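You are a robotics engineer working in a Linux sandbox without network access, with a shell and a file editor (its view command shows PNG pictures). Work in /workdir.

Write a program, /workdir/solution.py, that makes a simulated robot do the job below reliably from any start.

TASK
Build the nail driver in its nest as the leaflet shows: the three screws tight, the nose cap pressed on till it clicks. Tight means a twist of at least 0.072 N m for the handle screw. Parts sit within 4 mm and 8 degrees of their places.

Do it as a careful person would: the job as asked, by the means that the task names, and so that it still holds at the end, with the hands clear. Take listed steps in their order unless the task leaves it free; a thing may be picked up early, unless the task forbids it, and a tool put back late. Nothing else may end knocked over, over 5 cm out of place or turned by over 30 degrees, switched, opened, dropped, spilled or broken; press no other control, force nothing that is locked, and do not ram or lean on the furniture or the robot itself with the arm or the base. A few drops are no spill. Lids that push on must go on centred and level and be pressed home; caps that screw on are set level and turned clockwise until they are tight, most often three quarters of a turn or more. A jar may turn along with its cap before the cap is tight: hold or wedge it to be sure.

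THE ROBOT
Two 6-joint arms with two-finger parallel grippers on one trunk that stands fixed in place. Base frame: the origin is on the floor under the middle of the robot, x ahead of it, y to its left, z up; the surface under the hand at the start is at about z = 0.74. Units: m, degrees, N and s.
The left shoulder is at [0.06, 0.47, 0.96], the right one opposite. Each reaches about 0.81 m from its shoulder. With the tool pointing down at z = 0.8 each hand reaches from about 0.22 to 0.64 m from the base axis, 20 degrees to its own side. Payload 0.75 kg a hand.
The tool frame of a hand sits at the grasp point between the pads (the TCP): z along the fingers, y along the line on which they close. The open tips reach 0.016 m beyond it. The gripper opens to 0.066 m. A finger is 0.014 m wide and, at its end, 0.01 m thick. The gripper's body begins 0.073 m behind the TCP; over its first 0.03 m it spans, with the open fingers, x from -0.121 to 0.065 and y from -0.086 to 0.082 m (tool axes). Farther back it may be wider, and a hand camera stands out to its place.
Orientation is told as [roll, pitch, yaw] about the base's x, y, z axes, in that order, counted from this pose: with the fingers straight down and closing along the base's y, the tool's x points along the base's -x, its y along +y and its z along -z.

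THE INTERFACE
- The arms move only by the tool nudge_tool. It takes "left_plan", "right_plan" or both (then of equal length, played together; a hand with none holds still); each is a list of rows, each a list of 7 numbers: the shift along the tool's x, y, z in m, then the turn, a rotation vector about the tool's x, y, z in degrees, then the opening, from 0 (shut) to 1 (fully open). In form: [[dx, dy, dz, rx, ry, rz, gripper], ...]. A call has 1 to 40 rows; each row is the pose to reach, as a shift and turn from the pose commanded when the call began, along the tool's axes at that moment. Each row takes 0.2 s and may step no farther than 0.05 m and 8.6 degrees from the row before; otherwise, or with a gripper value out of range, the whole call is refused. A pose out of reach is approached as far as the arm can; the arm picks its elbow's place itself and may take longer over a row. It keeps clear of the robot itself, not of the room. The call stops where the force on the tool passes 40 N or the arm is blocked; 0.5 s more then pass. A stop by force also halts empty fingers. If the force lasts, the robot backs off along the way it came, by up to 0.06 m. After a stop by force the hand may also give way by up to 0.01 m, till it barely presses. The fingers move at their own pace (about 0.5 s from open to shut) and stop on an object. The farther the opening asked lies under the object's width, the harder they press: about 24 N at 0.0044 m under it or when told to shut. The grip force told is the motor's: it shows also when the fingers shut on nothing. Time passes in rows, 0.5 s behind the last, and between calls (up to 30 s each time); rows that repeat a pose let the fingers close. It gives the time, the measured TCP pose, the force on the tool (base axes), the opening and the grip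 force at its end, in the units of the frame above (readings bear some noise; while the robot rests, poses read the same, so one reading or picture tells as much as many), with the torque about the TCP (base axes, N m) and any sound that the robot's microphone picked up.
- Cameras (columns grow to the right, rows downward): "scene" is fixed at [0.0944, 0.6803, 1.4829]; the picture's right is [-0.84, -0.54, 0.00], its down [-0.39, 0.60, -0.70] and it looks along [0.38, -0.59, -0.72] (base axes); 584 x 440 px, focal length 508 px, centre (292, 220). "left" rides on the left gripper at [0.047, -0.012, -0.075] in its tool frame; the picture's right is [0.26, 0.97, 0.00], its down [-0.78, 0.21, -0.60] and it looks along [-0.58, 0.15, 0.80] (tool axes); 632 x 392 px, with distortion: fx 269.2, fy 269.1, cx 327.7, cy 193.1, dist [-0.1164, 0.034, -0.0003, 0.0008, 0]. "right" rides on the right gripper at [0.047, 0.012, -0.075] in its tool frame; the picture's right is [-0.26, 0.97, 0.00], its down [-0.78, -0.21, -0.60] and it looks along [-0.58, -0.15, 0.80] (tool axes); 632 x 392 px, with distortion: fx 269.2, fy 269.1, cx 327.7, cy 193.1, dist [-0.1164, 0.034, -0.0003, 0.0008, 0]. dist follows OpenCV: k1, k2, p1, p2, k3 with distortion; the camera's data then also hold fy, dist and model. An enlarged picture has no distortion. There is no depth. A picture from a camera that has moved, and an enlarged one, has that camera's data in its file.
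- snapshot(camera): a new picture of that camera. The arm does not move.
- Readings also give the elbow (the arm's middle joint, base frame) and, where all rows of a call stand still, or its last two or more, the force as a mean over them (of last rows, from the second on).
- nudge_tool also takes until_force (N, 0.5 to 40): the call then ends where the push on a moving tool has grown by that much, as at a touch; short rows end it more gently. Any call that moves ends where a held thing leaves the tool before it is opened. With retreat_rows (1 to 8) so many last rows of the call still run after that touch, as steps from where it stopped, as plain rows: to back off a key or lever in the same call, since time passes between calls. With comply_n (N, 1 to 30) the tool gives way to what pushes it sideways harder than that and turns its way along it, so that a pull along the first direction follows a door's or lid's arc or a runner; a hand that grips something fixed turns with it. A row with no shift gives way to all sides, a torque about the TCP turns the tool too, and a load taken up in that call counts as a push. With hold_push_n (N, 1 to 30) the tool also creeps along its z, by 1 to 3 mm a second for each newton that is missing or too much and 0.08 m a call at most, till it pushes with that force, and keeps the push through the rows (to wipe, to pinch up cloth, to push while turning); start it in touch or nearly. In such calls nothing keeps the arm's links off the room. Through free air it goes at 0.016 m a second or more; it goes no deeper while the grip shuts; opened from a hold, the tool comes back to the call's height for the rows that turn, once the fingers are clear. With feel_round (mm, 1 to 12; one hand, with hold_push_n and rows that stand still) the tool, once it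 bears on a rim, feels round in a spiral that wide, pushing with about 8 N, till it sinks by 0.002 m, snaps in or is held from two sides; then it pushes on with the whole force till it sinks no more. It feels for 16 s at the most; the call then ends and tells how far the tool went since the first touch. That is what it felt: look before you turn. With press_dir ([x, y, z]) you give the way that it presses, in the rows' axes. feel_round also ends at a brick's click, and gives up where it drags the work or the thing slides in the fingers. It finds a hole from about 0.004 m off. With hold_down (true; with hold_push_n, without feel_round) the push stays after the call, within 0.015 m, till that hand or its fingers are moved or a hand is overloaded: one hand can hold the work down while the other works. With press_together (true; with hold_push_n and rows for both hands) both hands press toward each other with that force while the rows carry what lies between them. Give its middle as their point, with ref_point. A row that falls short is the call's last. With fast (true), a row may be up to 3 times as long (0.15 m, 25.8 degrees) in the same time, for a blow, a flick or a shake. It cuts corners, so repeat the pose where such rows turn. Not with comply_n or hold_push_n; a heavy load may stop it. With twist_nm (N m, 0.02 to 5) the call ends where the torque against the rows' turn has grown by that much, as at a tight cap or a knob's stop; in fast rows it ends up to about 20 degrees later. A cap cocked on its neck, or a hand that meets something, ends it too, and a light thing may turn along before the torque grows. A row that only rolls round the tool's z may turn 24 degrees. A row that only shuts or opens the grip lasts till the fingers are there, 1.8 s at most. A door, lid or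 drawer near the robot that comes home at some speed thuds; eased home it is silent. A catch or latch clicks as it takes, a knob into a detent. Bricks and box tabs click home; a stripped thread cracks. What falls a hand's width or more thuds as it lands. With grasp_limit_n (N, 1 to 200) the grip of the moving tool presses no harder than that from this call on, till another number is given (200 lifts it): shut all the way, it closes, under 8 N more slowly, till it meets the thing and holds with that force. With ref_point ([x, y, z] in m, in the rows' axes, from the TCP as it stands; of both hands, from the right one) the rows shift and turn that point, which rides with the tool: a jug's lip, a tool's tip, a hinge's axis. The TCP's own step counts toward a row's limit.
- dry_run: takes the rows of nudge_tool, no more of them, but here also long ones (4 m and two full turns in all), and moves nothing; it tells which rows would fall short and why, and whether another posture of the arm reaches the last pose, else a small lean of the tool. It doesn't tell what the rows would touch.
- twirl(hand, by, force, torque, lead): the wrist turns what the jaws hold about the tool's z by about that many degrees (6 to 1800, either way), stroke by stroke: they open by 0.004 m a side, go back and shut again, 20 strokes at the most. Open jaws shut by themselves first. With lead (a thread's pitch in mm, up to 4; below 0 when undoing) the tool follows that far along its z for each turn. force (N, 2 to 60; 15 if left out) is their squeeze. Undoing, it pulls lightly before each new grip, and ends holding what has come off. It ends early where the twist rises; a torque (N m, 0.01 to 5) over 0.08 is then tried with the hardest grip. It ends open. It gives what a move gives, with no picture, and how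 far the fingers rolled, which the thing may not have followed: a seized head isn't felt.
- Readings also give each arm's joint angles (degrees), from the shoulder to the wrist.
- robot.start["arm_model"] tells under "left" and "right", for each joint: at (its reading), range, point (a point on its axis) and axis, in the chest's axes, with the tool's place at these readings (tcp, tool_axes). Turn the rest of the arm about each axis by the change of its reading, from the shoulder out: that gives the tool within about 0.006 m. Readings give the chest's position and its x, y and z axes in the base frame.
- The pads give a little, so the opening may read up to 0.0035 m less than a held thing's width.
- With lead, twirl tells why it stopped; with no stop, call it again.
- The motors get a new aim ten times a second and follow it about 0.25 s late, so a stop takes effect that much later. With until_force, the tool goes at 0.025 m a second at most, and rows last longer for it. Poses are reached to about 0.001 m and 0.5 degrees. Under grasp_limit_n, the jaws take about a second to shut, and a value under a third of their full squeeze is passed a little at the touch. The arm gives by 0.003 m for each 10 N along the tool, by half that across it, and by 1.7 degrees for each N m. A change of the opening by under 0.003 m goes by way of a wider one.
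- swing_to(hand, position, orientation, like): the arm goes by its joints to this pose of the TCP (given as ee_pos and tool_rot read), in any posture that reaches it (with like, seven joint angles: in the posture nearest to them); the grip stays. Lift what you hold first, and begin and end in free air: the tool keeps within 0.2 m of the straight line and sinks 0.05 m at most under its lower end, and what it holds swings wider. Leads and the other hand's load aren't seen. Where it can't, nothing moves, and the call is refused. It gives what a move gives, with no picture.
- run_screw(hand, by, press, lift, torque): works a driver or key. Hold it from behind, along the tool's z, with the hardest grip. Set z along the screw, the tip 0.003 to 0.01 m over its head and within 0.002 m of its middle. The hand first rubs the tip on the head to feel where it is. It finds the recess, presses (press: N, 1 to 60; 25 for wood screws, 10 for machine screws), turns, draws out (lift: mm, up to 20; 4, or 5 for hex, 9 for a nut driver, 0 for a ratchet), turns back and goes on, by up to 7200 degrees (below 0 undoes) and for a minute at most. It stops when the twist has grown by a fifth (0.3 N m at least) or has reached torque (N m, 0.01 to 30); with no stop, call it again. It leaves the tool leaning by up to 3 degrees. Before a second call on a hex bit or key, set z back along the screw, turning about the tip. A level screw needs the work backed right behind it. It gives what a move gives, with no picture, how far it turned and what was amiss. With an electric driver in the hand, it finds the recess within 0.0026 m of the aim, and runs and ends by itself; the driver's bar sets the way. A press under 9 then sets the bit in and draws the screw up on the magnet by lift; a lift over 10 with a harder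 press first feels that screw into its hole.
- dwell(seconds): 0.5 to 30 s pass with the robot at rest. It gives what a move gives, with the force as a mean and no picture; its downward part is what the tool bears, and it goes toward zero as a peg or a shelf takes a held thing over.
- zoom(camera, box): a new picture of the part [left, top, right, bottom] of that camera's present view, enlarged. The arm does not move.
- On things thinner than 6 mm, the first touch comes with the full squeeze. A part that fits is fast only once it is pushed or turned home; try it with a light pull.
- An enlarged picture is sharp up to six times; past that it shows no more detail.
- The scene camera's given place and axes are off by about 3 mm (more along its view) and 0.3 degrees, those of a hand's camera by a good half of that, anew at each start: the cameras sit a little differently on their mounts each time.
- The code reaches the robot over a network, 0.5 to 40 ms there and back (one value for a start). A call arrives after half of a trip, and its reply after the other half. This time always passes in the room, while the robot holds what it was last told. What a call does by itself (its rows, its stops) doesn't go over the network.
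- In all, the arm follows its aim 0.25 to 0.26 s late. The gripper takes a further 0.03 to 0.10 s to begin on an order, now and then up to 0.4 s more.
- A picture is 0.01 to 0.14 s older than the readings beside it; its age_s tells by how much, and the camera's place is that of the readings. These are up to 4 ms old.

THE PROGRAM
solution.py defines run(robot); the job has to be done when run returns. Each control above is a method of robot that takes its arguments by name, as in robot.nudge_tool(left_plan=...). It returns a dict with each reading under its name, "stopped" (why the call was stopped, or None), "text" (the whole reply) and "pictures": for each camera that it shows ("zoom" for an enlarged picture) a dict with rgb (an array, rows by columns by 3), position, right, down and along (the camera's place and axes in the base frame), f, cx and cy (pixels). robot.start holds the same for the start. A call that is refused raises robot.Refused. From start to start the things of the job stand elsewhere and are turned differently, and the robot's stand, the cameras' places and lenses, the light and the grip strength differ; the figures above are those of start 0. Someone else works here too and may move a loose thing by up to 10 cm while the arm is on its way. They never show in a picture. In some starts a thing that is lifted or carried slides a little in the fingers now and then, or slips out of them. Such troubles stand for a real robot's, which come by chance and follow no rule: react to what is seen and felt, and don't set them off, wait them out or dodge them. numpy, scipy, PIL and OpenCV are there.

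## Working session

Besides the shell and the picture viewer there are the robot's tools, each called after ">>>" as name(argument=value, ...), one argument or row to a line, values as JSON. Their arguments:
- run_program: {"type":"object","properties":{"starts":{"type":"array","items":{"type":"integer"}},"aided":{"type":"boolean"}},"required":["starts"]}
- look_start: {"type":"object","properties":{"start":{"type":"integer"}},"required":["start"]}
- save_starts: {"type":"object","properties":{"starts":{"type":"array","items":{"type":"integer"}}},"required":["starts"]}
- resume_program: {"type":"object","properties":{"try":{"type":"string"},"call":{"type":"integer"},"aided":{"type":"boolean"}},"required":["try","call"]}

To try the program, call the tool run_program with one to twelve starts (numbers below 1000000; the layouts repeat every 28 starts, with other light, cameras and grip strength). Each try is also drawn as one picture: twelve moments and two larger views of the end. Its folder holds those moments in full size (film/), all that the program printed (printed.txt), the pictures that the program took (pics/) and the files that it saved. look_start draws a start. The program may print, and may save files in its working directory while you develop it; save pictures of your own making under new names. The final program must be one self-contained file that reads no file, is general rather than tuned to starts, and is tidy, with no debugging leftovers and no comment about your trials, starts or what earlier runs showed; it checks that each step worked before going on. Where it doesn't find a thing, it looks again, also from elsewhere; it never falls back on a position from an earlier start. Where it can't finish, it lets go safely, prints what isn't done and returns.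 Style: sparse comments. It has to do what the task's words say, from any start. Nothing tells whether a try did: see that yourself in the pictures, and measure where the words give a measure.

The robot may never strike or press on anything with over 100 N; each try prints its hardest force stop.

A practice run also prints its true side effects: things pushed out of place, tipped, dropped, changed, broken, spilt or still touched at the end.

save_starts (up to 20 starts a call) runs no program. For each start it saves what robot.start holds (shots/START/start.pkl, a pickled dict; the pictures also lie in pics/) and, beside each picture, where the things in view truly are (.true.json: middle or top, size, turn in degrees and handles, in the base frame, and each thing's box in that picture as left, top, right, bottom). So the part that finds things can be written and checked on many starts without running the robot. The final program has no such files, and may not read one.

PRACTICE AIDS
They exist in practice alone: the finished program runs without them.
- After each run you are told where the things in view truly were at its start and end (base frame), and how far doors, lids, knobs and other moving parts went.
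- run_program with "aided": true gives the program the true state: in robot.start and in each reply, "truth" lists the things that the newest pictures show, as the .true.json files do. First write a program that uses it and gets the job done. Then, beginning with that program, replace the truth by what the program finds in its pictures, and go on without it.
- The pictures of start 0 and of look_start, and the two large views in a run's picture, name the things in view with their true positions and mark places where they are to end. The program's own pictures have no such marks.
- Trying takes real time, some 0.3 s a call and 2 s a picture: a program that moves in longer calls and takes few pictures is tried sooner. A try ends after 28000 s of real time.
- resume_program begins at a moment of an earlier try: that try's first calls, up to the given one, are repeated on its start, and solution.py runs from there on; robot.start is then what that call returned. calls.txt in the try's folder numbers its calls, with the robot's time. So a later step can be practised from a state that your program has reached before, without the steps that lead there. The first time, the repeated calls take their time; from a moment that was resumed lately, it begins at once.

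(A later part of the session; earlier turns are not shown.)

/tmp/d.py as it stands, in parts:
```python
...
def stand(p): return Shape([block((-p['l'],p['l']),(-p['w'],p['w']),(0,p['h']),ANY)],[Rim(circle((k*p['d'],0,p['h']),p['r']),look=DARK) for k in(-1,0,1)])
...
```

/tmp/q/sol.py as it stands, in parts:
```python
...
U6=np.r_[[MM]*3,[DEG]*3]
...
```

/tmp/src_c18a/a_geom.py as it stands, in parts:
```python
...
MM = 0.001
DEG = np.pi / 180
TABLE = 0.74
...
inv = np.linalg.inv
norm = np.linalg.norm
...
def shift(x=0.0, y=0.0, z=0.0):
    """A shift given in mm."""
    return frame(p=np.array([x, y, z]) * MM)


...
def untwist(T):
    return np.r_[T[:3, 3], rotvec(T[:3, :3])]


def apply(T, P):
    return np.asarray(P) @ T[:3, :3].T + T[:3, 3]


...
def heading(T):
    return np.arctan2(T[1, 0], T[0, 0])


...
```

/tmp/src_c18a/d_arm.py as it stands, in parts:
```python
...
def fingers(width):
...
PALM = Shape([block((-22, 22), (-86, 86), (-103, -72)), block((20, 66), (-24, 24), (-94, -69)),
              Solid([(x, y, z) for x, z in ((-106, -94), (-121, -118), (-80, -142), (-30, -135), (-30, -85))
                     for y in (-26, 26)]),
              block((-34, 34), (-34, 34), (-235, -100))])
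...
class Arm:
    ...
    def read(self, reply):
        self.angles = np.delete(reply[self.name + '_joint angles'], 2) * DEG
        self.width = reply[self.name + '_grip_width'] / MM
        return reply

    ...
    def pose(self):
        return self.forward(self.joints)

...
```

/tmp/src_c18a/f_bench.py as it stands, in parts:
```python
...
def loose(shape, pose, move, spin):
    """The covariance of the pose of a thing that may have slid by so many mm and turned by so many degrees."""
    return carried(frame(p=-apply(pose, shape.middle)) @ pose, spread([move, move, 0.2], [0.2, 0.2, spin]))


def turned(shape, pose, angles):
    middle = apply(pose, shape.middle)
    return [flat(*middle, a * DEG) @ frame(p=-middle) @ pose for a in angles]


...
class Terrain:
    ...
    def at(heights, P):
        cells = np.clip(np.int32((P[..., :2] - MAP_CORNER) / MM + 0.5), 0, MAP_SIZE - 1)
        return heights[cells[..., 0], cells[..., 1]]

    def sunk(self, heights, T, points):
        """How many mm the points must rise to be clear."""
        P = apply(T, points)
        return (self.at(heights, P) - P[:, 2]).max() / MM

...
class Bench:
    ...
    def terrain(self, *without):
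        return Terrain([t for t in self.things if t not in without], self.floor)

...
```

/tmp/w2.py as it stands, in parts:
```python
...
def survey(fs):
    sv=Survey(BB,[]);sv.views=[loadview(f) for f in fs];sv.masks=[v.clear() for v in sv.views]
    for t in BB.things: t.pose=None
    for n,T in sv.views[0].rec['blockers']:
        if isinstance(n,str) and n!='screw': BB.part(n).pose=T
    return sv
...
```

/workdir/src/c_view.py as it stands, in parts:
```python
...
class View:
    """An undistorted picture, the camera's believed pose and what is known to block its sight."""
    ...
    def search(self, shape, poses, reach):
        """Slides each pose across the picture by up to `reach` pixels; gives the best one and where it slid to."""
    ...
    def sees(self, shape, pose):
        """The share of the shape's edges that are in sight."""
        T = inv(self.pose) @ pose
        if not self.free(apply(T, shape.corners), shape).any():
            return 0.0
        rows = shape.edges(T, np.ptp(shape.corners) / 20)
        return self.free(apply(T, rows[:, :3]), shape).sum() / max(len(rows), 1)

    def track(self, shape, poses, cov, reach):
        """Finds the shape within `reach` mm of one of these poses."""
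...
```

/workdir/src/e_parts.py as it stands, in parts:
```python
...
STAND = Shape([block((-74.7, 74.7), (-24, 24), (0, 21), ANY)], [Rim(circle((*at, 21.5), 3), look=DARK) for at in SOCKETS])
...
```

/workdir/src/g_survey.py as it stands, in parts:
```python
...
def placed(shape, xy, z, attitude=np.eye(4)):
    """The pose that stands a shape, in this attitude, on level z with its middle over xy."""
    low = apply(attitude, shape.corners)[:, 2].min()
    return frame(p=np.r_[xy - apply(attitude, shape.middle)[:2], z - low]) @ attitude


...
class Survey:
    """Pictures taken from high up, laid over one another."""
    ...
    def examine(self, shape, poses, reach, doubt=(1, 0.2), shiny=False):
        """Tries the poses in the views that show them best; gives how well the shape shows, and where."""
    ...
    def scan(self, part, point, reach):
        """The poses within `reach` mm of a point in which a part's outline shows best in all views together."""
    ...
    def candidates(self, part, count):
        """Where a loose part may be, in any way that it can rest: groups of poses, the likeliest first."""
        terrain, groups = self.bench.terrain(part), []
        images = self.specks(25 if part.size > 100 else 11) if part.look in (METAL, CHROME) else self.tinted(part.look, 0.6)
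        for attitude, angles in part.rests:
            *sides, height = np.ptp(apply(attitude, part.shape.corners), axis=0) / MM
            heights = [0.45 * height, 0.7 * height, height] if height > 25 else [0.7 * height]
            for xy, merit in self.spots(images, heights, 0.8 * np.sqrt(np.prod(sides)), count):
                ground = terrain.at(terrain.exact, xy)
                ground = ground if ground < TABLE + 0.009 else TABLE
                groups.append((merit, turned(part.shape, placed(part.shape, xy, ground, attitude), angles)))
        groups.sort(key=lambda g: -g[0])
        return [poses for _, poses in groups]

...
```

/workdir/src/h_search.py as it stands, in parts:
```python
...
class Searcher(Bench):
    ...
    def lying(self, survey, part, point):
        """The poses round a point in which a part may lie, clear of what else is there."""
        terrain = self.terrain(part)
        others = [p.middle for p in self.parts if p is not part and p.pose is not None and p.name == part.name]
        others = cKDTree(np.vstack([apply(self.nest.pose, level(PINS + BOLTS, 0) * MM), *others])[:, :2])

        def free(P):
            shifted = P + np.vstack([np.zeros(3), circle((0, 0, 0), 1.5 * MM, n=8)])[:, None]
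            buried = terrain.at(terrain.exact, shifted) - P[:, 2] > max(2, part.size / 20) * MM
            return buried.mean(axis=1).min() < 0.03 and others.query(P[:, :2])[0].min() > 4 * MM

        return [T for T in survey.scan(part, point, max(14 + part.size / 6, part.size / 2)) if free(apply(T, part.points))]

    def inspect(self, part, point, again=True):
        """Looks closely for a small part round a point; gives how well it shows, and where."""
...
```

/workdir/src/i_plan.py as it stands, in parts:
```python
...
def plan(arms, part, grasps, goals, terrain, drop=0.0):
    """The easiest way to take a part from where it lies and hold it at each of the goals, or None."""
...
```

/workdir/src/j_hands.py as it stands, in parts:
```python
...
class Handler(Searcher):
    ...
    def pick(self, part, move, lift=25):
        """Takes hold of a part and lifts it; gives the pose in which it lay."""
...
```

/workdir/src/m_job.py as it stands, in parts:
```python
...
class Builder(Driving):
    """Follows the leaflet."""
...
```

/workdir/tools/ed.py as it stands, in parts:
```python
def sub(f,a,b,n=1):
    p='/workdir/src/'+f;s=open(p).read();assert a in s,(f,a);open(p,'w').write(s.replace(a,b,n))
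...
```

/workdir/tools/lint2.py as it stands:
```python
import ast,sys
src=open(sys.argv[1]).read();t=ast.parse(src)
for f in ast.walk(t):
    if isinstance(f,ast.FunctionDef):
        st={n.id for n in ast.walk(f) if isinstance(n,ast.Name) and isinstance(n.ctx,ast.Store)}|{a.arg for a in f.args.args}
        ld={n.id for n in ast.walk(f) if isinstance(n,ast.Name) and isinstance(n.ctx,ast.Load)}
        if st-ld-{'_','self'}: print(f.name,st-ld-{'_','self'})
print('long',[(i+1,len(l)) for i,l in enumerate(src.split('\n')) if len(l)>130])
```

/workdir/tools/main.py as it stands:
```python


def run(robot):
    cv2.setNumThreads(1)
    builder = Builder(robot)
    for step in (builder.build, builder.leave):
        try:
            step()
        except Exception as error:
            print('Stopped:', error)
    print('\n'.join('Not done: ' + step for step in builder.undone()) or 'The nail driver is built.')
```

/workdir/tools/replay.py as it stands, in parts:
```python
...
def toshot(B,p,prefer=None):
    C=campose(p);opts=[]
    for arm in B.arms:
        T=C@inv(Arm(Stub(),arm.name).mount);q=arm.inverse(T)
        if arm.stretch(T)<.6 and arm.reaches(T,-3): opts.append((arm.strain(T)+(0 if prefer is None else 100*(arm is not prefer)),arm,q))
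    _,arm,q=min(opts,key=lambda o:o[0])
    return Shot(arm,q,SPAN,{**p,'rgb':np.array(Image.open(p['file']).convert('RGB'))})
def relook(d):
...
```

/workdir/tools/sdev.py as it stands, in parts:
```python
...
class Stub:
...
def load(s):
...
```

```bash
cd /workdir; cat > tools/t_inspect.py <<'E'
# replays the logged close looks for small parts: python tools/t_inspect.py PART k n
exec(open('/workdir/tools/sdev.py').read())
import re,os
def log(*a): pass
def show(*a): pass
NAME,K,NN=sys.argv[1],int(sys.argv[2]),int(sys.argv[3]);jobs=[]
for f in sorted(glob.glob('/workdir/runs/04[0-5]_start*/log.txt')):
    for l in open(f):
        m=re.search(r'inspect (%s) \[([^\]]*)\] (\d+) (\d\.\d\d) (?:\(array\(\[([^\]]*)\])?'%NAME,l)
        if m and m[5]: jobs.append((os.path.dirname(f),int(l.split()[0]),m[1],np.array(m[2].split(),float)*MM,float(m[4]),np.array(m[5].split(','),float)*MM))
B=Builder(Stub());B.recall=lambda v:v;B.nearer=lambda p:None;shapes={t.name:t.shape for t in B.things};t0=time.time();rows=[]
for d,n,name,point,old,where in jobs[K::NN]:
    recs=[pickle.load(open(g,'rb')) for g in sorted(glob.glob(d+'/v%04d_*.pkl'%n))]
    recs=[r for r in recs if r['fits'][0][0]==name and abs(r['fits'][0][2]-old)<.006]
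    if not recs: continue
    part=next(p for p in B.parts if p.name==name)
    for t in B.things: t.pose=None;t.shape=shapes[t.name]
    views=[]
    for r in recs:
        bl=[]
        for t in B.things: t.pose=None
        for nm,T in r['blockers']:
            if isinstance(nm,str):
                t=next((t for t in B.things[::-1] if t.name==nm and t.pose is None),None)
                if t is not None and t is not part: t.pose=T;bl.append((t.shape,T))
            else: bl.append((PALM if nm==99 else fingers(nm),T))
        views.append(View(dict(rgb=cv2.imdecode(r['rgb'],1),f=r['f'],cx=r['centre'][0]+.5,cy=r['centre'][1]+.5),r['pose'],bl))
    it=iter(views);B.shoot=lambda *a:next(it,None)
    s,p=B.inspect(part,point,False)
    dist=np.inf if p is None else norm(apply(p,part.shape.middle)-where)/MM
    rows.append((old,s,dist))
    if (old>.6)!=(s>.6) or (max(s,old)>.5 and (abs(s-old)>.06 or dist>2)): print(d.split('/')[-1],n,name,'old %.2f new %.2f moved %.1f'%(old,s,dist),flush=True)
r=np.array(rows);print(len(r),'old>.6',(r[:,0]>.6).sum(),'new>.6',(r[:,1]>.6).sum(),'mean diff',np.mean((r[:,1]-r[:,0])[r[:,0]>.6]),'%.0fs'%(time.time()-t0))
E
export OMP_NUM_THREADS=1; (timeout 560 python tools/t_inspect.py screw 0 2 > /tmp/o0.txt 2>&1 &  timeout 560 python tools/t_inspect.py screw 1 2 > /tmp/o1.txt 2>&1; wait); cat /tmp/o0.txt /tmp/o1.txt
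```

```text
041_start179 98 screw old 0.75 new 0.69 moved 0.0
041_start194 182 screw old 0.66 new 0.67 moved 5.2
042_start212 169 screw old 0.58 new 0.21 moved 16.3
110 old>.6 95 new>.6 95 mean diff -0.001560802802018445 345s
041_start170 1042 screw old 0.31 new 0.52 moved 36.8
042_start212 176 screw old 0.51 new 0.00 moved inf
043_start229 148 screw old 0.62 new 0.60 moved 0.0
110 old>.6 99 new>.6 98 mean diff -0.0009752179479649087 348s
```

```bash
cd /workdir; cat > /tmp/t8.py <<'E'
exec(open('/workdir/tools/replay.py').read())
def log(*a): pass
def show(*a): pass
B,P=relook('runs/046_start2004');N={int(os.path.basename(p['file']).split('_')[0]):p for p in P};part=B.screws[0];home=B.stand.pose
for ids,pt,ds in (((119,121,124),(.258,-.076,.755),(0,1.5,3,-2)),((126,128,131),(.272,-.076,.755),(0,1.5,3,-2)),((213,215,217),(.353,-.009,.755),(0,))):
  for d in ds:
    B.stand.pose=shift(0,d)@home;it=iter([toshot(B,N[k],B.right) for k in ids]);B.shoot=lambda *a:next(it)
    s,p=B.inspect(part,np.array(pt),False);print(ids,d,'%.2f'%s,p is not None and (apply(p,part.shape.middle)*1000,p[2,:3]))
B.stand.pose=home;B.floor=TABLE+.04;part.pose=placed(part.shape,np.array([.2587,-.0787]),TABLE)
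for h in B.screws:
    m=plan(B.arms,part,part.grasps,[B.nest.pose@h.home],B.terrain(part),part.drop);print(m and (m.arm.name,m.cost,m.pick.gap,m.pick.lift))
E
export OMP_NUM_THREADS=1; (timeout 500 python /tmp/t8.py > /tmp/o0.txt 2>&1 &  timeout 500 python tools/t_inspect.py "button spring|ram spring|button|cap|buffer|ram|tube" 0 2 > /tmp/o1.txt 2>&1; wait); cat /tmp/o0.txt /tmp/o1.txt
```

```text
(119, 121, 124) 0 0.80 (array([258.66, -78.72, 754.45]), array([0., 0., 1.]))
(119, 121, 124) 1.5 0.80 (array([258.83, -78.52, 754.45]), array([0., 0., 1.]))
(119, 121, 124) 3 0.49 (array([256.83, -78.91, 775.45]), array([0., 0., 1.]))
(119, 121, 124) -2 0.80 (array([258.67, -78.69, 754.45]), array([0., 0., 1.]))
(126, 128, 131) 0 0.79 (array([258.86, -77.88, 754.45]), array([0., 0., 1.]))
(126, 128, 131) 1.5 0.87 (array([258.75, -77.77, 754.45]), array([0., 0., 1.]))
(126, 128, 131) 3 0.43 (array([263.56, -75.27, 754.45]), array([0., 0., 1.]))
(126, 128, 131) -2 0.82 (array([258.8 , -77.95, 754.45]), array([0., 0., 1.]))
(213, 215, 217) 0 0.39 (array([358.63, -12.52, 748.64]), array([-1.  ,  0.  ,  0.08]))
('left', np.float64(0.16326530612245058), 6, 0)
('left', np.float64(0.16326530612245058), 6, 0)
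('left', np.float64(0.16326530612245058), 6, 0)
042_start198 210 tube old 0.35 new 0.81 moved 29.9
042_start198 225 tube old 0.52 new 0.00 moved inf
042_start198 264 tube old 0.54 new 0.78 moved 13.0
042_start198 289 tube old 0.51 new 0.26 moved 7.6
```

```bash
cd /workdir; sed -i 's/circle((0, 0, 0), 1.5 \* MM, n=8)\])\[:, None\]/circle((0, 0, 0), 3 * MM, n=8)])[:, None]/' src/h_search.py; sed -i 's/(0,1.5,3,-2)/(0,3,4.5)/g' /tmp/t8.py; export OMP_NUM_THREADS=1; (timeout 300 python /tmp/t8.py > /tmp/o0.txt 2>&1 &  timeout 150 python tools/t_inspect.py "button spring|ram spring|button|cap|buffer|ram" 0 2 > /tmp/o1.txt 2>&1; wait); cat /tmp/o0.txt /tmp/o1.txt
```

```text
(119, 121, 124) 0 0.80 (array([258.66, -78.72, 754.45]), array([0., 0., 1.]))
(119, 121, 124) 3 0.49 (array([256.83, -78.91, 775.45]), array([0., 0., 1.]))
(119, 121, 124) 4.5 0.42 (array([274.65, -81.16, 743.54]), array([-1.  ,  0.  ,  0.08]))
(126, 128, 131) 0 0.79 (array([258.86, -77.88, 754.45]), array([0., 0., 1.]))
(126, 128, 131) 3 0.43 (array([263.56, -75.27, 754.45]), array([0., 0., 1.]))
(126, 128, 131) 4.5 0.46 (array([276.72, -77.19, 743.54]), array([-1.  ,  0.  ,  0.08]))
(213, 215, 217) 0 0.39 (array([358.63, -12.52, 748.64]), array([-1.  ,  0.  ,  0.08]))
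('left', np.float64(0.16326530612245058), 6, 0)
('left', np.float64(0.16326530612245058), 6, 0)
('left', np.float64(0.16326530612245058), 6, 0)
```

```bash
cd /workdir; cat > /tmp/t9.py <<'E'
exec(open('/workdir/tools/replay.py').read())
def log(*a): pass
def show(*a): pass
import os
B,P=relook('runs/046_start2004');N={int(os.path.basename(p['file']).split('_')[0]):p for p in P};part=B.screws[0];home=B.stand.pose
print(home[:3,3]*1000,heading(home)/DEG,apply(inv(home),np.array([.2587,-.0785,.75]))*1000)
for ids,pt,ds in (((119,121,124),(.258,-.076,.755),(0,3,5)),((126,128,131),(.272,-.076,.755),(0,3,5))):
  for d in ds:
    B.stand.pose=shift(0,d)@home;S=Survey(B,[toshot(B,N[k],B.right) for k in ids]);pt=np.array(pt)
    A=S.scan(part,pt,max(14+part.size/6,part.size/2));L=B.lying(S,part,pt);print(ids,d)
    for T in A:
        if T[2,2]>.9: print('   ',apply(T,part.shape.middle)*1000,any(np.allclose(T,U) for U in L),'%.2f'%S.examine(part.shape,[T],3)[0])
    T=placed(part.shape,np.array([.2587,-.0785]),TABLE);print('   true pose scores %.2f'%S.examine(part.shape,[T],3)[0])
  B.stand.pose=home;S=Survey(B,[toshot(B,N[k],B.right) for k in ids])
  for v in S.views:
    seen,_,sh=v.track(STAND,[home],loose(STAND,home,4,2),6);print('stand',sh,untwist(inv(home)@seen)/U6,v.sees(STAND,home))
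E
OMP_NUM_THREADS=1 python /tmp/t9.py
```

```text
[ 272.58 -157.75  740.  ] -94.77549870318738 [-77.82 -20.43  10.  ]
(119, 121, 124) 0
    [259.12 -77.38 754.45] True 0.80
   true pose scores 0.80
(119, 121, 124) 3
    [269.12 -71.13 754.45] True 0.35
    [257.87 -81.13 775.45] True 0.49
   true pose scores 0.80
(119, 121, 124) 5
    [269.12 -69.88 754.45] True 0.35
   true pose scores 0.80
stand 0.5395594316529775 [ 2.81 -0.86 -0.01  0.   -0.01  0.02] 0.5074626865671642
stand 0.8108533945726133 [ 0.01 -0.09 -0.06 -0.03 -0.04 -0.1 ] 0.373134328358209
stand 0.841352597192403 [ 0.28  1.2  -0.12  0.08 -0.08  0.15] 0.5074626865671642
(126, 128, 131) 0
    [259.37 -76.13 754.45] True 0.79
   true pose scores 0.80
(126, 128, 131) 3
    [266.87 -72.38 754.45] True 0.43
   true pose scores 0.88
(126, 128, 131) 5
    [270.62 -69.88 754.45] True 0.28
   true pose scores 0.79
stand 0.8346688397418985 [ 0.28 -0.16 -0.12  0.12 -0.08  0.11] 0.4626865671641791
stand 0.8326543803178895 [ 0.53 -1.06 -0.09  0.02 -0.09 -0.05] 0.373134328358209
stand 0.5248572585067708 [-1.49  0.52 -0.02  0.   -0.    0.69] 0.4925373134328358
```

```bash
cd /workdir; cat > /tmp/e2.py <<'E'
exec(open('/workdir/tools/ed.py').read())
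sub('f_bench.py','''    def sunk(self, heights''','''    def ground(self, point):
        """The level of the table, the nest's plate or the board at a point."""
        height = self.at(self.exact, point)
        return height if height < TABLE + 0.009 else TABLE

    def sunk(self, heights''')
sub('g_survey.py','''                ground = terrain.at(terrain.exact, xy)
                ground = ground if ground < TABLE + 0.009 else TABLE
                groups.append((merit, turned(part.shape, placed(part.shape, xy, ground, attitude), angles)))
''','''                groups.append((merit, turned(part.shape, placed(part.shape, xy, terrain.ground(xy), attitude), angles)))
''')
sub('h_search.py','''        return [T for T in survey.scan(part, point, max(14 + part.size / 6, part.size / 2)) if free(apply(T, part.points))]
''','''        poses = survey.scan(part, point, max(14 + part.size / 6, part.size / 2))
        if part in self.screws:
            poses.append(placed(part.shape, point[:2], terrain.ground(point)))
        return [T for T in poses if free(apply(T, part.points))]
''')
E
python /tmp/e2.py; sed -i 's/(0,3,4.5)/(0,3,5)/g; s/(.272,-.076,.755)/(.257,-.075,.755)/' /tmp/t8.py; export OMP_NUM_THREADS=1; (timeout 400 python /tmp/t8.py > /tmp/o0.txt 2>&1 &  timeout 420 python tools/t_inspect.py screw 1 2 > /tmp/o1.txt 2>&1; wait); cat /tmp/o0.txt /tmp/o1.txt
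```

```text
(119, 121, 124) 0 0.80 (array([258.75, -78.61, 754.45]), array([0., 0., 1.]))
(119, 121, 124) 3 0.80 (array([258.83, -78.55, 754.45]), array([0., 0., 1.]))
(119, 121, 124) 5 0.80 (array([258.81, -78.6 , 754.45]), array([0., 0., 1.]))
(126, 128, 131) 0 0.80 (array([258.85, -77.85, 754.45]), array([0., 0., 1.]))
(126, 128, 131) 3 0.88 (array([258.75, -77.79, 754.45]), array([0., 0., 1.]))
(126, 128, 131) 5 0.86 (array([258.77, -77.8 , 754.45]), array([0., 0., 1.]))
(213, 215, 217) 0 0.39 (array([358.63, -12.52, 748.64]), array([-1.  ,  0.  ,  0.08]))
('left', np.float64(0.16326530612245058), 6, 0)
('left', np.float64(0.16326530612245058), 6, 0)
('left', np.float64(0.16326530612245058), 6, 0)
041_start170 1042 screw old 0.31 new 0.52 moved 36.8
042_start212 176 screw old 0.51 new 0.00 moved inf
110 old>.6 99 new>.6 99 mean diff 0.002518271273357078 408s
```

```bash
cd /workdir; cp -r src /tmp/src_c18b; python tools/tidy.py solution.py; python tools/lint.py solution.py; python tools/lint2.py solution.py; export OMP_NUM_THREADS=1; (timeout 280 python tools/mock.py solution.py runs/043_start229/state_looked.pkl > /tmp/o0.txt 2>&1 & timeout 280 python tools/mock.py solution.py runs/043_start245/state_looked.pkl 3 0.15 > /tmp/o1.txt 2>&1; wait); tail -5 /tmp/o0.txt /tmp/o1.txt; diff runs/solution_046.py solution.py
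```

```text
undefined set()
self attrs set()
unused {'_', 'run'}
long []
412a413,422
>     def shine(self, shape, pose):
>         """How bright and streaked the shape's place is against its surroundings: chrome gives over 0, dark plastic less."""
>         grey, mask = np.log(self.soft.mean(axis=2)), self.covered([(s, inv(self.pose) @ pose) for s in shape.solids])
>         inside, rim, near, far = (cv2.dilate(mask, np.ones((n, n))) > 0 for n in (1, 5, 15, 31))
>         if not (far & ~near).any():
>             return 0.0
>         streaks = cv2.morphologyEx(grey, cv2.MORPH_TOPHAT, np.ones((9, 9)))
>         grey -= np.median(grey[far & ~near])
>         return np.median(grey[inside]) + np.percentile(grey[rim], 97) + np.percentile(streaks[rim], 95)
> 
772c782
<         self.slack = 3.7 if axis is None else 4.2
---
>         self.slack, self.misses = 3.7 if axis is None else 4.2, 0
915a926,930
>     def ground(self, point):
>         """The level of the table, the nest's plate or the board at a point."""
>         height = self.at(self.exact, point)
>         return height if height < TABLE + 0.009 else TABLE
> 
1242c1257
<     def examine(self, shape, poses, reach, doubt=(1, 0.2)):
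---
>     def examine(self, shape, poses, reach, doubt=(1, 0.2), shiny=False):
1255a1271,1273
>             pose = rested(shape, pose, pose @ twist(np.average(places, 0, np.array(shares) ** 4 + 1e-9)))
>             if shiny:
>                 score += 0.7 * min(np.median([view.shine(shape, pose) for view in views]), 0)
1257c1275
<                 best = score, rested(shape, pose, pose @ twist(np.average(places, 0, np.array(shares) ** 4 + 1e-9)))
---
>                 best = score, pose
1300c1318
<             found += sorted(tried, key=lambda f: -f[0])[:3]
---
>             found += [(*f, least) for f, least in zip(sorted(tried, key=lambda f: -f[0]), (0.3, 0.6, 0.6))]
1302c1320
<         return [pose for merit, pose in found if merit > 0.6 * found[0][0]]
---
>         return [pose for merit, pose, least in found if merit > least * found[0][0]]
1352,1354c1370
<                 ground = terrain.at(terrain.exact, xy)
<                 ground = ground if ground < TABLE + 0.009 else TABLE
<                 groups.append((merit, turned(part.shape, placed(part.shape, xy, ground, attitude), angles)))
---
>                 groups.append((merit, turned(part.shape, placed(part.shape, xy, terrain.ground(xy), attitude), angles)))
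1468,1471c1484,1491
<             buried = terrain.at(terrain.exact, P) - P[:, 2] > max(2, part.size / 20) * MM
<             return buried.mean() < 0.03 and others.query(P[:, :2])[0].min() > 4 * MM
< 
<         return [T for T in survey.scan(part, point, max(14 + part.size / 6, part.size / 2)) if free(apply(T, part.points))]
---
>             shifted = P + np.vstack([np.zeros(3), circle((0, 0, 0), 3 * MM, n=8)])[:, None]
>             buried = terrain.at(terrain.exact, shifted) - P[:, 2] > max(2, part.size / 20) * MM
>             return buried.mean(axis=1).min() < 0.03 and others.query(P[:, :2])[0].min() > 4 * MM
> 
>         poses = survey.scan(part, point, max(14 + part.size / 6, part.size / 2))
>         if part in self.screws:
>             poses.append(placed(part.shape, point[:2], terrain.ground(point)))
>         return [T for T in poses if free(apply(T, part.points))]
1480c1500
<         found = survey.best(part.shape, [[T] for T in poses], 3)
---
>         found = survey.best(part.shape, [[T] for T in poses], 3, shiny=part in self.screws)
1526c1546
< def stance(arm, pose, spins, grasp, terrain, gaps, drop=0.0, run_up=0.0):
---
> def stance(arm, pose, spins, grasp, terrain, gaps, drop=0.0, run_up=0.0, care=0):
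1529c1549
<     The hand must also have room `run_up` mm farther along the part.
---
>     The hand must also have room `run_up` mm farther along the part. With more care, the fingers close more level.
1532c1552
<     costs, best = arm.strain(tools), None
---
>     costs, best = arm.strain(tools) + 30 * care * tools[:, 2, 1] ** 2, None
1571c1591,1592
<         stances = [stance(arm, part.pose, part.spins @ grasp.skew, grasp, terrain, gaps, 0 if part.cradled else 2.5)]
---
>         above = 0 if part.cradled else 2.5
>         stances = [stance(arm, part.pose, part.spins @ grasp.skew, grasp, terrain, gaps, above, care=part.misses)]
1685a1707
>             part.misses += 1
1908c1930
<             raise Failed('the screwdriver is out of reach')
---
>             raise Blocked('the screwdriver is out of reach')
1992c2014
<     def persist(self, part, step, tries=8):
---
>     def persist(self, part, step, tries=12):
1994c2016
<         lost = False
---
>         trouble = None
1999c2021
<                 elif lost and (part.pose is not None or part.trail is not None):
---
>                 elif trouble and (part.pose is not None or part.trail is not None):
2001c2023
<                 lost = False
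---
>                 trouble = None
2007,2008c2029,2030
<                 lost = True
<         raise Failed('the %s would not go into its place' % part.name)
---
>                 trouble = error
>         raise trouble or Failed('the %s would not go into its place' % part.name)
2025c2047
<             raise Failed('a screw is in the way and out of reach')
---
>             raise Blocked('a screw is in the way and out of reach')
2092c2114
<             raise Failed('the %s is out of reach' % part.name)
---
>             raise Blocked('the %s is out of reach' % part.name)
2115c2137
<             raise Failed('the %s is out of reach' % part.name)
---
>             raise Blocked('the %s is out of reach' % part.name)
tail: option used in invalid context -- 5
```

```bash
cd /workdir; tail -n 6 /tmp/o0.txt; tail -n 6 /tmp/o1.txt; head -20 tools/mock.py; cp solution.py runs/solution_047.py
```

```text
The nail driver is built.
calls 478 26s {}
Not done: the cap is not in its place
Not done: a screw is not tight
Not done: a screw is not tight
Not done: a screw is not tight
Not done: the cap has not clicked
calls 37 4s {}
# usage: mock.py FILE STATE.pkl [seed] [trouble]   -- runs the job's logic on an ideal robot with stubbed vision
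import sys,pickle,time,traceback,collections
src=open(sys.argv[1]).read().split('# ---- development harness')[0]
G={'__name__':'sol'};exec(compile(src,sys.argv[1],'exec'),G);globals().update({k:v for k,v in G.items() if k[:2]!='__'})
rng=np.random.default_rng(int(sys.argv[3]) if len(sys.argv)>3 else 0);trouble=float(sys.argv[4]) if len(sys.argv)>4 else 0
np.set_printoptions(precision=2,suppress=True,linewidth=200)
seen=collections.Counter()
def log(*a):
    seen[a[0].split()[0]]+=1
    if a[0] in('LOST','ASIDE','BLOCKED','FIND') or len(sys.argv)>5: print(R.n,*[str(x)[:70] for x in a])
G.update(log=log,show=lambda *a:0,tr=lambda p:'',off=lambda p:'',bit=lambda:'',said=lambda r:'',checkpoint=lambda *a:0,DEV={},U6=np.r_[[MM]*3,[DEG]*3])
class Robot:
    class Refused(Exception): pass
    def __init__(s): s.start=pickle.load(open('/workdir/shots/0/start.pkl','rb'));s.r=dict(s.start);s.n=0;s.cmd={};s.want=None;s.t=0
    def arm(s,n): return getattr(B,n)
    def put(s,n,T):
        a=s.arm(n);s.cmd[n]=T;q=a.inverse(T);q0=q-a.lead(q+a.offsets,np.zeros(6));q0=q-a.lead(q0+a.offsets,np.zeros(6))
        q0=q0+rng.normal(size=6)*.04*DEG
        if s.force: q0=a.inverse(frame(p=s.force)@a.forward(q0)) if 0 else q0
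        s.r[n+'_joint angles']=np.insert(q0/DEG,2,0)
```

```bash
cd /workdir; head -30 /tmp/o1.txt; sed -n 20,80p tools/mock.py; OMP_NUM_THREADS=1 timeout 200 python tools/mock.py runs/solution_046.py runs/043_start245/state_looked.pkl 3 0.15 | head -5
```

```text
Stopped: name 'error' is not defined
Not done: the tube is not in its place
Not done: the buffer is not in its place
Not done: the ram is not in its place
Not done: the ram spring is not in its place
Not done: the button spring is not in its place
Not done: the button is not in its place
Not done: the drilled half is not in its place
Not done: the screw is not in its place
Not done: the screw is not in its place
Not done: the screw is not in its place
Not done: the cap is not in its place
Not done: a screw is not tight
Not done: a screw is not tight
Not done: a screw is not tight
Not done: the cap has not clicked
calls 37 4s {}
        s.r[n+'_joint angles']=np.insert(q0/DEG,2,0)
    force=0
    def reply(s,text=''): s.n+=1;s.t+=3;return {**s.r,'time':s.t,'stopped':None,'text':text}
    def swing_to(s,hand,position,orientation):
        s.put(hand,frame(Rotation.from_euler('xyz',orientation,degrees=True).as_matrix()@DOWN,position));return s.reply()
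    def nudge_tool(s,**k):
        n='left' if 'left_plan' in k else 'right';rows=np.array(k[n+'_plan'],float);a=s.arm(n)
        assert len(rows)<=40 and np.isfinite(rows).all() and 0<=rows[:,6].min() and rows[:,6].max()<=1
        s.put(n,s.cmd.get(n,a.forward(a.aim))@twist(np.r_[rows[-1,:3],rows[-1,3:6]*DEG]))
        w=rows[-1,6]*66
        if w==0: w=a.width if a.held else s.want-1
        if (w!=rows[-1,6]*66) and rng.random()<trouble*.01: w=0
        s.r[n+'_grip_width']=w*MM
        return s.reply('snap' if a.held is B.cap and rng.random()<.2 and sys._getframe(4).f_code.co_name=='snap' else '')
    def zoom(s,camera,box):
        s.n+=1;return {'pictures':{'zoom':dict(rgb=np.zeros((8,8,3),np.uint8),f=500,cx=4,cy=4)}}
def track(self,shape,poses,cov,reach):
    T=poses[0];who=sys._getframe(1).f_code.co_name
    if who=='locate' and rng.random()<trouble*.1: T=frame(p=Z*5*MM)@T
    elif who=='locate': T=frame(p=rng.normal(size=3)*.2*MM)@T
    if who in('check','sight','rise') and rng.random()<trouble*.1: return T,cov,.2
    return T,cov/2,.8
View.track=track
R=Robot();st=pickle.load(open(sys.argv[2],'rb'))
def first_look(self):
    global B;B=self
    for t,d in zip(B.things,st['things']): t.__dict__.update(d)
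    for a,d in zip(B.arms,st['arms']):
        a.__dict__.update({k:v for k,v in d.items() if k!='held'});R.r[a.name+'_joint angles']=np.insert(a.angles/DEG,2,0)
    B.floor,B.edge=st['B']['floor'],st['B']['edge'];B.active=st['active'] and getattr(B,st['active'])
Searcher.first_look=first_look
def inspect(self,part,point):
    self.shoot(self.nearer(point),point,.2)
    xy=point[:2] if self.terrain(part).at(self.terrain(part).wide,point[:2])<TABLE+.007 else B.nest.middle[:2]+(-.13,-.2)
    return .8,placed(part.shape,xy,TABLE)
Searcher.inspect=inspect
def take_stock(self,shots):
    for t,d in zip(B.things,st['things']):
        if t.pose is None and not getattr(t,'fitted',0) and not self.held(t): t.pose=d['pose']
Searcher.take_stock=take_stock
pick0=Handler.pick
def pick(self,part,move,*a): R.want=move.grasp.width;return pick0(self,part,move,*a)
Handler.pick=pick
t=time.time()
if 'run' in G: G['run'](R)
else:
    B=Builder(R)
    try: B.build()
    except Failed as e: print('FAILED',e)
    B.leave();print('undone',B.undone())
print('calls',R.n,'%.0fs'%(time.time()-t),dict(seen))
The nail driver is built.
calls 659 118s {}
```

```bash
cd /workdir; cat tools/tidy.py
```

```text
# writes the final file: src without the development lines
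import glob,re,sys
s=''.join(open(f).read() for f in sorted(glob.glob('/workdir/src/[a-y]_*.py')))+open('/workdir/tools/main.py').read()
s=re.sub(r"(?m)^ *if (k and )?DEV\.get\('short'\).*\n.*\n *continue\n",'',s)
s=re.sub(r"(?m)^ *(log\(|show\(|checkpoint\(|DEV\[|if DEV\.|(if|for) .*: show\().*\n",'',s)
for a,b in [
 ("pose, true, shares))","pose, true))"),("_, pose, true, shares = max","_, pose, true = max"),
 ("for k, (pose, cov, cost) in enumerate(guesses):","for pose, cov, cost in guesses:"),("pose, shares, k))","pose, shares))"),("_, pose, shares, k = max","_, pose, shares = max"),
 ("for k, screw in enumerate(self.screws):","for screw in self.screws:"),
 ("except (Lost, Blocked) as error:","except (Lost, Blocked):"),
 ("/ MM, seen))\n        share, place, seen = max","/ MM))\n        share, place = max"),
 ("reply = arm.push(raised(tool, (arm.pose","arm.push(raised(tool, (arm.pose"),
 ]:
    assert s.count(a)==1,(a,s.count(a));s=s.replace(a,b)
s=re.sub(r"\n+(# -{20,})",r"\n\n\n\1",s)
assert not re.search(r"\b(DEV|log|show|checkpoint|U6)\b",s.replace('np.log','').replace('log RGB','').replace('show ','').replace('show.','')),re.findall(r".*\b(?:DEV|log|checkpoint|U6)\b.*",s.replace('np.log',''))
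open(sys.argv[1],'w').write(s)
```

```bash
cd /workdir; sed -i '/"except (Lost, Blocked) as error:"/d' tools/tidy.py; python tools/tidy.py solution.py; python tools/lint.py solution.py; python tools/lint2.py solution.py; python -m pyflakes solution.py 2>&1 | head -5; grep -n -B2 -A2 "trouble = error" solution.py; export OMP_NUM_THREADS=1; (timeout 200 python tools/mock.py solution.py runs/043_start229/state_looked.pkl 5 0.4 > /tmp/o0.txt 2>&1 & timeout 200 python tools/mock.py solution.py runs/043_start245/state_looked.pkl 3 0.15 > /tmp/o1.txt 2>&1; wait); tail -n 6 /tmp/o0.txt; tail -n 6 /tmp/o1.txt; cp solution.py runs/solution_047.py
```

```text
undefined set()
self attrs set()
unused {'run', '_'}
long []
python3.13: No module named pyflakes
2027-                    return
2028-            except (Lost, Blocked) as error:
2029:                trouble = error
2030-        raise trouble or Failed('the %s would not go into its place' % part.name)
2031-
The nail driver is built.
calls 497 34s {}
The nail driver is built.
calls 659 132s {}
```

>>> run_program(
  starts=[2012,2013,2014,2015,2016,2017,2018,2019,2020,2021,2022,2032],
  aided=false,
)

```text
start 2012: the program ran to its end; ended at 1417 s after 772 calls; force stops 0; side effects: none; picture: runs/047_start2012/film.png
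truly, at the start (base frame, m): pegged handle half middle [0.303, 0.184, 0.751], turned -135.0 degrees; collared nail tube middle [0.519, -0.159, 0.762], turned 5.0 degrees; brass ram middle [0.457, -0.123, 0.757], turned 5.0 degrees; ram spring middle [0.464, -0.197, 0.757], turned 5.0 degrees; nylon buffer middle [0.468, -0.252, 0.759], turned 5.0 degrees; release button middle [0.428, 0.05, 0.747], turned -87.0 degrees; button spring middle [0.472, -0.297, 0.752], turned 5.0 degrees; drilled handle half middle [0.599, 0.269, 0.749], turned 120.0 degrees; handle screw middle [0.488, 0.01, 0.754], turned -74.0 degrees; handle screw middle [0.362, -0.056, 0.76], turned -157.0 degrees; handle screw middle [0.257, -0.401, 0.754], turned 141.0 degrees; chrome nose cap middle [0.531, -0.283, 0.759], turned 5.0 degrees; electric cross screwdriver middle [0.387, -0.406, 0.899], turned -77.0 degrees; cross screwdriver middle [0.475, -0.385, 0.837], turned -77.0 degrees; way bar (green end pushed in: it drives in; red: o middle [0.383, -0.407, 0.848], slid to 0.005 (shut -0.005, open 0.005); electric cross screwdriver shaft middle [0.388, -0.406, 0.795], turned to -0.0 degrees (shut 0.0, open 360.0)
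truly, at the end (base frame, m): pegged handle half middle [0.32, -0.01, 0.757], turned -90.0 degrees; collared nail tube middle [0.362, -0.127, 0.763], turned 3.0 degrees; nylon buffer middle [0.363, 0.04, 0.762], turned 180.0 degrees; release button middle [0.322, 0.024, 0.763], turned -90.0 degrees; button spring middle [0.322, 0.044, 0.762], turned 180.0 degrees; drilled handle half middle [0.32, -0.009, 0.771], turned -90.0 degrees; handle screw middle [0.356, 0.056, 0.769], turned 155.0 degrees; handle screw middle [0.268, 0.04, 0.769], turned -71.0 degrees; chrome nose cap middle [0.362, -0.189, 0.762], turned 9.0 degrees; electric cross screwdriver middle [0.385, -0.405, 0.899], turned -77.0 degrees; way bar (green end pushed in: it drives in; red: o middle [0.382, -0.406, 0.848], slid to 0.005 (shut -0.005, open 0.005); cross screwdriver middle [0.475, -0.385, 0.837], turned -77.0 degrees; rusty striker middle [0.342, 0.58, 0.792], turned -90.0 degrees; striker stand middle [0.342, 0.58, 0.76], turned -90.0 degrees; yellow die spring middle [0.342, -0.574, 0.758], turned -90.0 degrees; pillar spacer middle [0.272, -0.58, 0.755], turned -90.0 degrees
truly, parts that move: way bar (green end pushed in: it drives in; red: o slides from -5 (shut) to 5 (open) mm: 5 at the start, 5 to 5 on the way, 5 at the end; electric cross screwdriver shaft turns from 0 (shut) to 360 (open) degrees: -0 at the start, -0 to -0 on the way, -0 at the end; electric cross screwdriver shaft turns from 0 (shut) to 360 (open) degrees: 0.1 at the start, 0.1 to 0.1 on the way, 0.1 at the end; electric cross screwdriver shaft turns from 0 (shut) to 360 (open) degrees: -0 at the start, -0 to -0 on the way, -0 at the end; electric cross screwdriver shaft turns from 0 (shut) to 360 (open) degrees: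 -0 at the start, -0 to -0 on the way, -0 at the end; electric cross screwdriver shaft turns from 0 (shut) to 360 (open) degrees: -0 at the start, -0 to -0 on the way, -0 at the end; electric cross screwdriver shaft turns from 0 (shut) to 360 (open) degrees: -0 at the start, -0 to -0 on the way, -0 at the end; electric cross screwdriver shaft turns from 0 (shut) to 360 (open) degrees: -0 at the start, -0 to -0 on the way, -0 at the end
The nail driver is built.

start 2013: the program ran to its end; ended at 1421 s after 722 calls; force stops 0; side effects: none; picture: runs/047_start2013/film.png
truly, at the start (base frame, m): pegged handle half middle [0.335, 0.318, 0.751], turned 162.0 degrees; collared nail tube middle [0.561, -0.138, 0.762], turned -1.0 degrees; brass ram middle [0.503, -0.096, 0.757], turned -2.0 degrees; ram spring middle [0.501, -0.17, 0.757], turned -2.0 degrees; nylon buffer middle [0.499, -0.225, 0.759], turned -2.0 degrees; release button middle [0.358, -0.169, 0.747], turned 145.0 degrees; button spring middle [0.498, -0.27, 0.752], turned -2.0 degrees; drilled handle half middle [0.658, 0.24, 0.749], turned 102.0 degrees; handle screw middle [0.334, 0.015, 0.76], turned -170.0 degrees; handle screw middle [0.587, -0.324, 0.754], turned -26.0 degrees; chrome nose cap middle [0.558, -0.263, 0.759], turned -2.0 degrees; electric cross screwdriver middle [0.425, -0.384, 0.899], turned -75.0 degrees; cross screwdriver middle [0.512, -0.361, 0.837], turned -75.0 degrees; way bar (green end pushed in: it drives in; red: o middle [0.421, -0.385, 0.848], slid to 0.005 (shut -0.005, open 0.005); screw stand middle [0.312, -0.285, 0.751], turned -90.0 degrees; electric cross screwdriver shaft middle [0.426, -0.384, 0.795], turned to -0.0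 degrees (shut 0.0, open 360.0)
truly, at the end (base frame, m): pegged handle half middle [0.369, -0.01, 0.757], turned -90.0 degrees; collared nail tube middle [0.411, -0.127, 0.763], turned 177.0 degrees; ram spring middle [0.412, 0.015, 0.762], turned 0.0 degrees; nylon buffer middle [0.412, 0.04, 0.762], turned 0.0 degrees; release button middle [0.372, 0.024, 0.763], turned -91.0 degrees; button spring middle [0.372, 0.044, 0.762], turned 0.0 degrees; drilled handle half middle [0.369, -0.01, 0.771], turned -90.0 degrees; handle screw middle [0.406, 0.056, 0.769], turned 100.0 degrees; handle screw middle [0.384, -0.067, 0.769], turned 76.0 degrees; chrome nose cap middle [0.412, -0.19, 0.762], turned 177.0 degrees; electric cross screwdriver middle [0.425, -0.384, 0.899], turned -75.0 degrees; way bar (green end pushed in: it drives in; red: o middle [0.421, -0.385, 0.848], slid to 0.005 (shut -0.005, open 0.005); rusty striker middle [0.392, 0.58, 0.792], turned -90.0 degrees; cross screwdriver middle [0.512, -0.361, 0.837], turned -75.0 degrees; pillar spacer middle [0.322, -0.58, 0.755], turned -90.0 degrees; striker stand middle [0.392, 0.58, 0.76], turned -90.0 degrees
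truly, parts that move: way bar (green end pushed in: it drives in; red: o slides from -5 (shut) to 5 (open) mm: 5 at the start, 5 to 5 on the way, 5 at the end; electric cross screwdriver shaft turns from 0 (shut) to 360 (open) degrees: -0 at the start, -11237.1 to -0 on the way, -11237.1 at the end; electric cross screwdriver shaft turns from 0 (shut) to 360 (open) degrees: 0 at the start, 0 to 0 on the way, 0 at the end; electric cross screwdriver shaft turns from 0 (shut) to 360 (open) degrees: 0 at the start, 0 to 0 on the way, 0 at the end; electric cross screwdriver shaft turns from 0 (shut) to 360 (open) degrees: 0 at the start, 0 to 0 on the way, 0 at the end; electric cross screwdriver shaft turns from 0 (shut) to 360 (open) degrees: 0 at the start, 0 to 0 on the way, 0 at the end; electric cross screwdriver shaft turns from 0 (shut) to 360 (open) degrees: 0 at the start, 0 to 0 on the way, 0 at the end; electric cross screwdriver shaft turns from 0 (shut) to 360 (open) degrees: 0 at the start, 0 to 0 on the way, 0 at the end
The nail driver is built.

start 2014: the program ran to its end; ended at 1602 s after 805 calls; force stops 0; side effects: none; picture: runs/047_start2014/film.png
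truly, at the start (base frame, m): pegged handle half middle [0.32, 0.109, 0.751], turned -113.0 degrees; collared nail tube middle [0.603, -0.155, 0.762], turned 13.0 degrees; brass ram middle [0.536, -0.128, 0.757], turned 13.0 degrees; ram spring middle [0.553, -0.201, 0.757], turned 13.0 degrees; nylon buffer middle [0.565, -0.254, 0.759], turned 13.0 degrees; release button middle [0.554, -0.029, 0.747], turned 28.0 degrees; button spring middle [0.575, -0.298, 0.752], turned 13.0 degrees; drilled handle half middle [0.551, 0.11, 0.749], turned 124.0 degrees; handle screw middle [0.442, -0.02, 0.76], turned 152.0 degrees; handle screw middle [0.423, -0.31, 0.754], turned -116.0 degrees; handle screw middle [0.464, -0.14, 0.76], turned -95.0 degrees; chrome nose cap middle [0.632, -0.276, 0.759], turned 13.0 degrees; screw stand middle [0.362, -0.385, 0.751], turned -90.0 degrees; electric cross screwdriver middle [0.57, -0.454, 0.899], turned -90.0 degrees; way bar (green end pushed in: it drives in; red: o middle [0.565, -0.454, 0.848], slid to 0.005 (shut -0.005, open 0.005); electric cross screwdriver shaft middle [0.571, -0.454, 0.795], turned to -0.0 degrees (shut 0.0, open 360.0)
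truly, at the end (base frame, m): pegged handle half middle [0.419, -0.11, 0.757], turned -90.0 degrees; collared nail tube middle [0.462, -0.227, 0.763], turned 177.0 degrees; release button middle [0.421, -0.077, 0.763], turned -90.0 degrees; drilled handle half middle [0.419, -0.11, 0.771], turned -90.0 degrees; handle screw middle [0.455, -0.044, 0.769], turned -113.0 degrees; handle screw middle [0.434, -0.167, 0.769], turned 80.0 degrees; handle screw middle [0.367, -0.06, 0.769], turned -22.0 degrees; chrome nose cap middle [0.462, -0.29, 0.762], turned 177.0 degrees; electric cross screwdriver middle [0.571, -0.457, 0.899], turned -91.0 degrees; rusty striker middle [0.442, 0.48, 0.792], turned -90.0 degrees; way bar (green end pushed in: it drives in; red: o middle [0.566, -0.456, 0.848], slid to 0.005 (shut -0.005, open 0.005); striker stand middle [0.442, 0.48, 0.76], turned -90.0 degrees; screw stand middle [0.362, -0.385, 0.751], turned -90.0 degrees; pillar spacer middle [0.372, -0.68, 0.755], turned -90.0 degrees; yellow die spring middle [0.442, -0.674, 0.758], turned -90.0 degrees; cross screwdriver middle [0.66, -0.454, 0.837], turned -90.0 degrees
truly, parts that move: way bar (green end pushed in: it drives in; red: o slides from -5 (shut) to 5 (open) mm: 5 at the start, 5 to 5 on the way, 5 at the end; electric cross screwdriver shaft turns from 0 (shut) to 360 (open) degrees: -0 at the start, -0 to -0 on the way, 0 at the end; electric cross screwdriver shaft turns from 0 (shut) to 360 (open) degrees: 0 at the start, 0 to 0 on the way, 0 at the end; electric cross screwdriver shaft turns from 0 (shut) to 360 (open) degrees: 0 at the start, 0 to 0 on the way, 0 at the end; electric cross screwdriver shaft turns from 0 (shut) to 360 (open) degrees: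 0 at the start, 0 to 0 on the way, 0 at the end; electric cross screwdriver shaft turns from 0 (shut) to 360 (open) degrees: 0 at the start, 0 to 0 on the way, 0 at the end; electric cross screwdriver shaft turns from 0 (shut) to 360 (open) degrees: -557.4 at the start, -557.4 to -557.4 on the way, -557.4 at the end; electric cross screwdriver shaft turns from 0 (shut) to 360 (open) degrees: -1213.9 at the start, -1213.9 to -1213.9 on the way, -1213.9 at the end
The nail driver is built.

start 2015: the program ran to its end; ended at 1230 s after 638 calls; force stops 0; side effects: none; picture: runs/047_start2015/film.png
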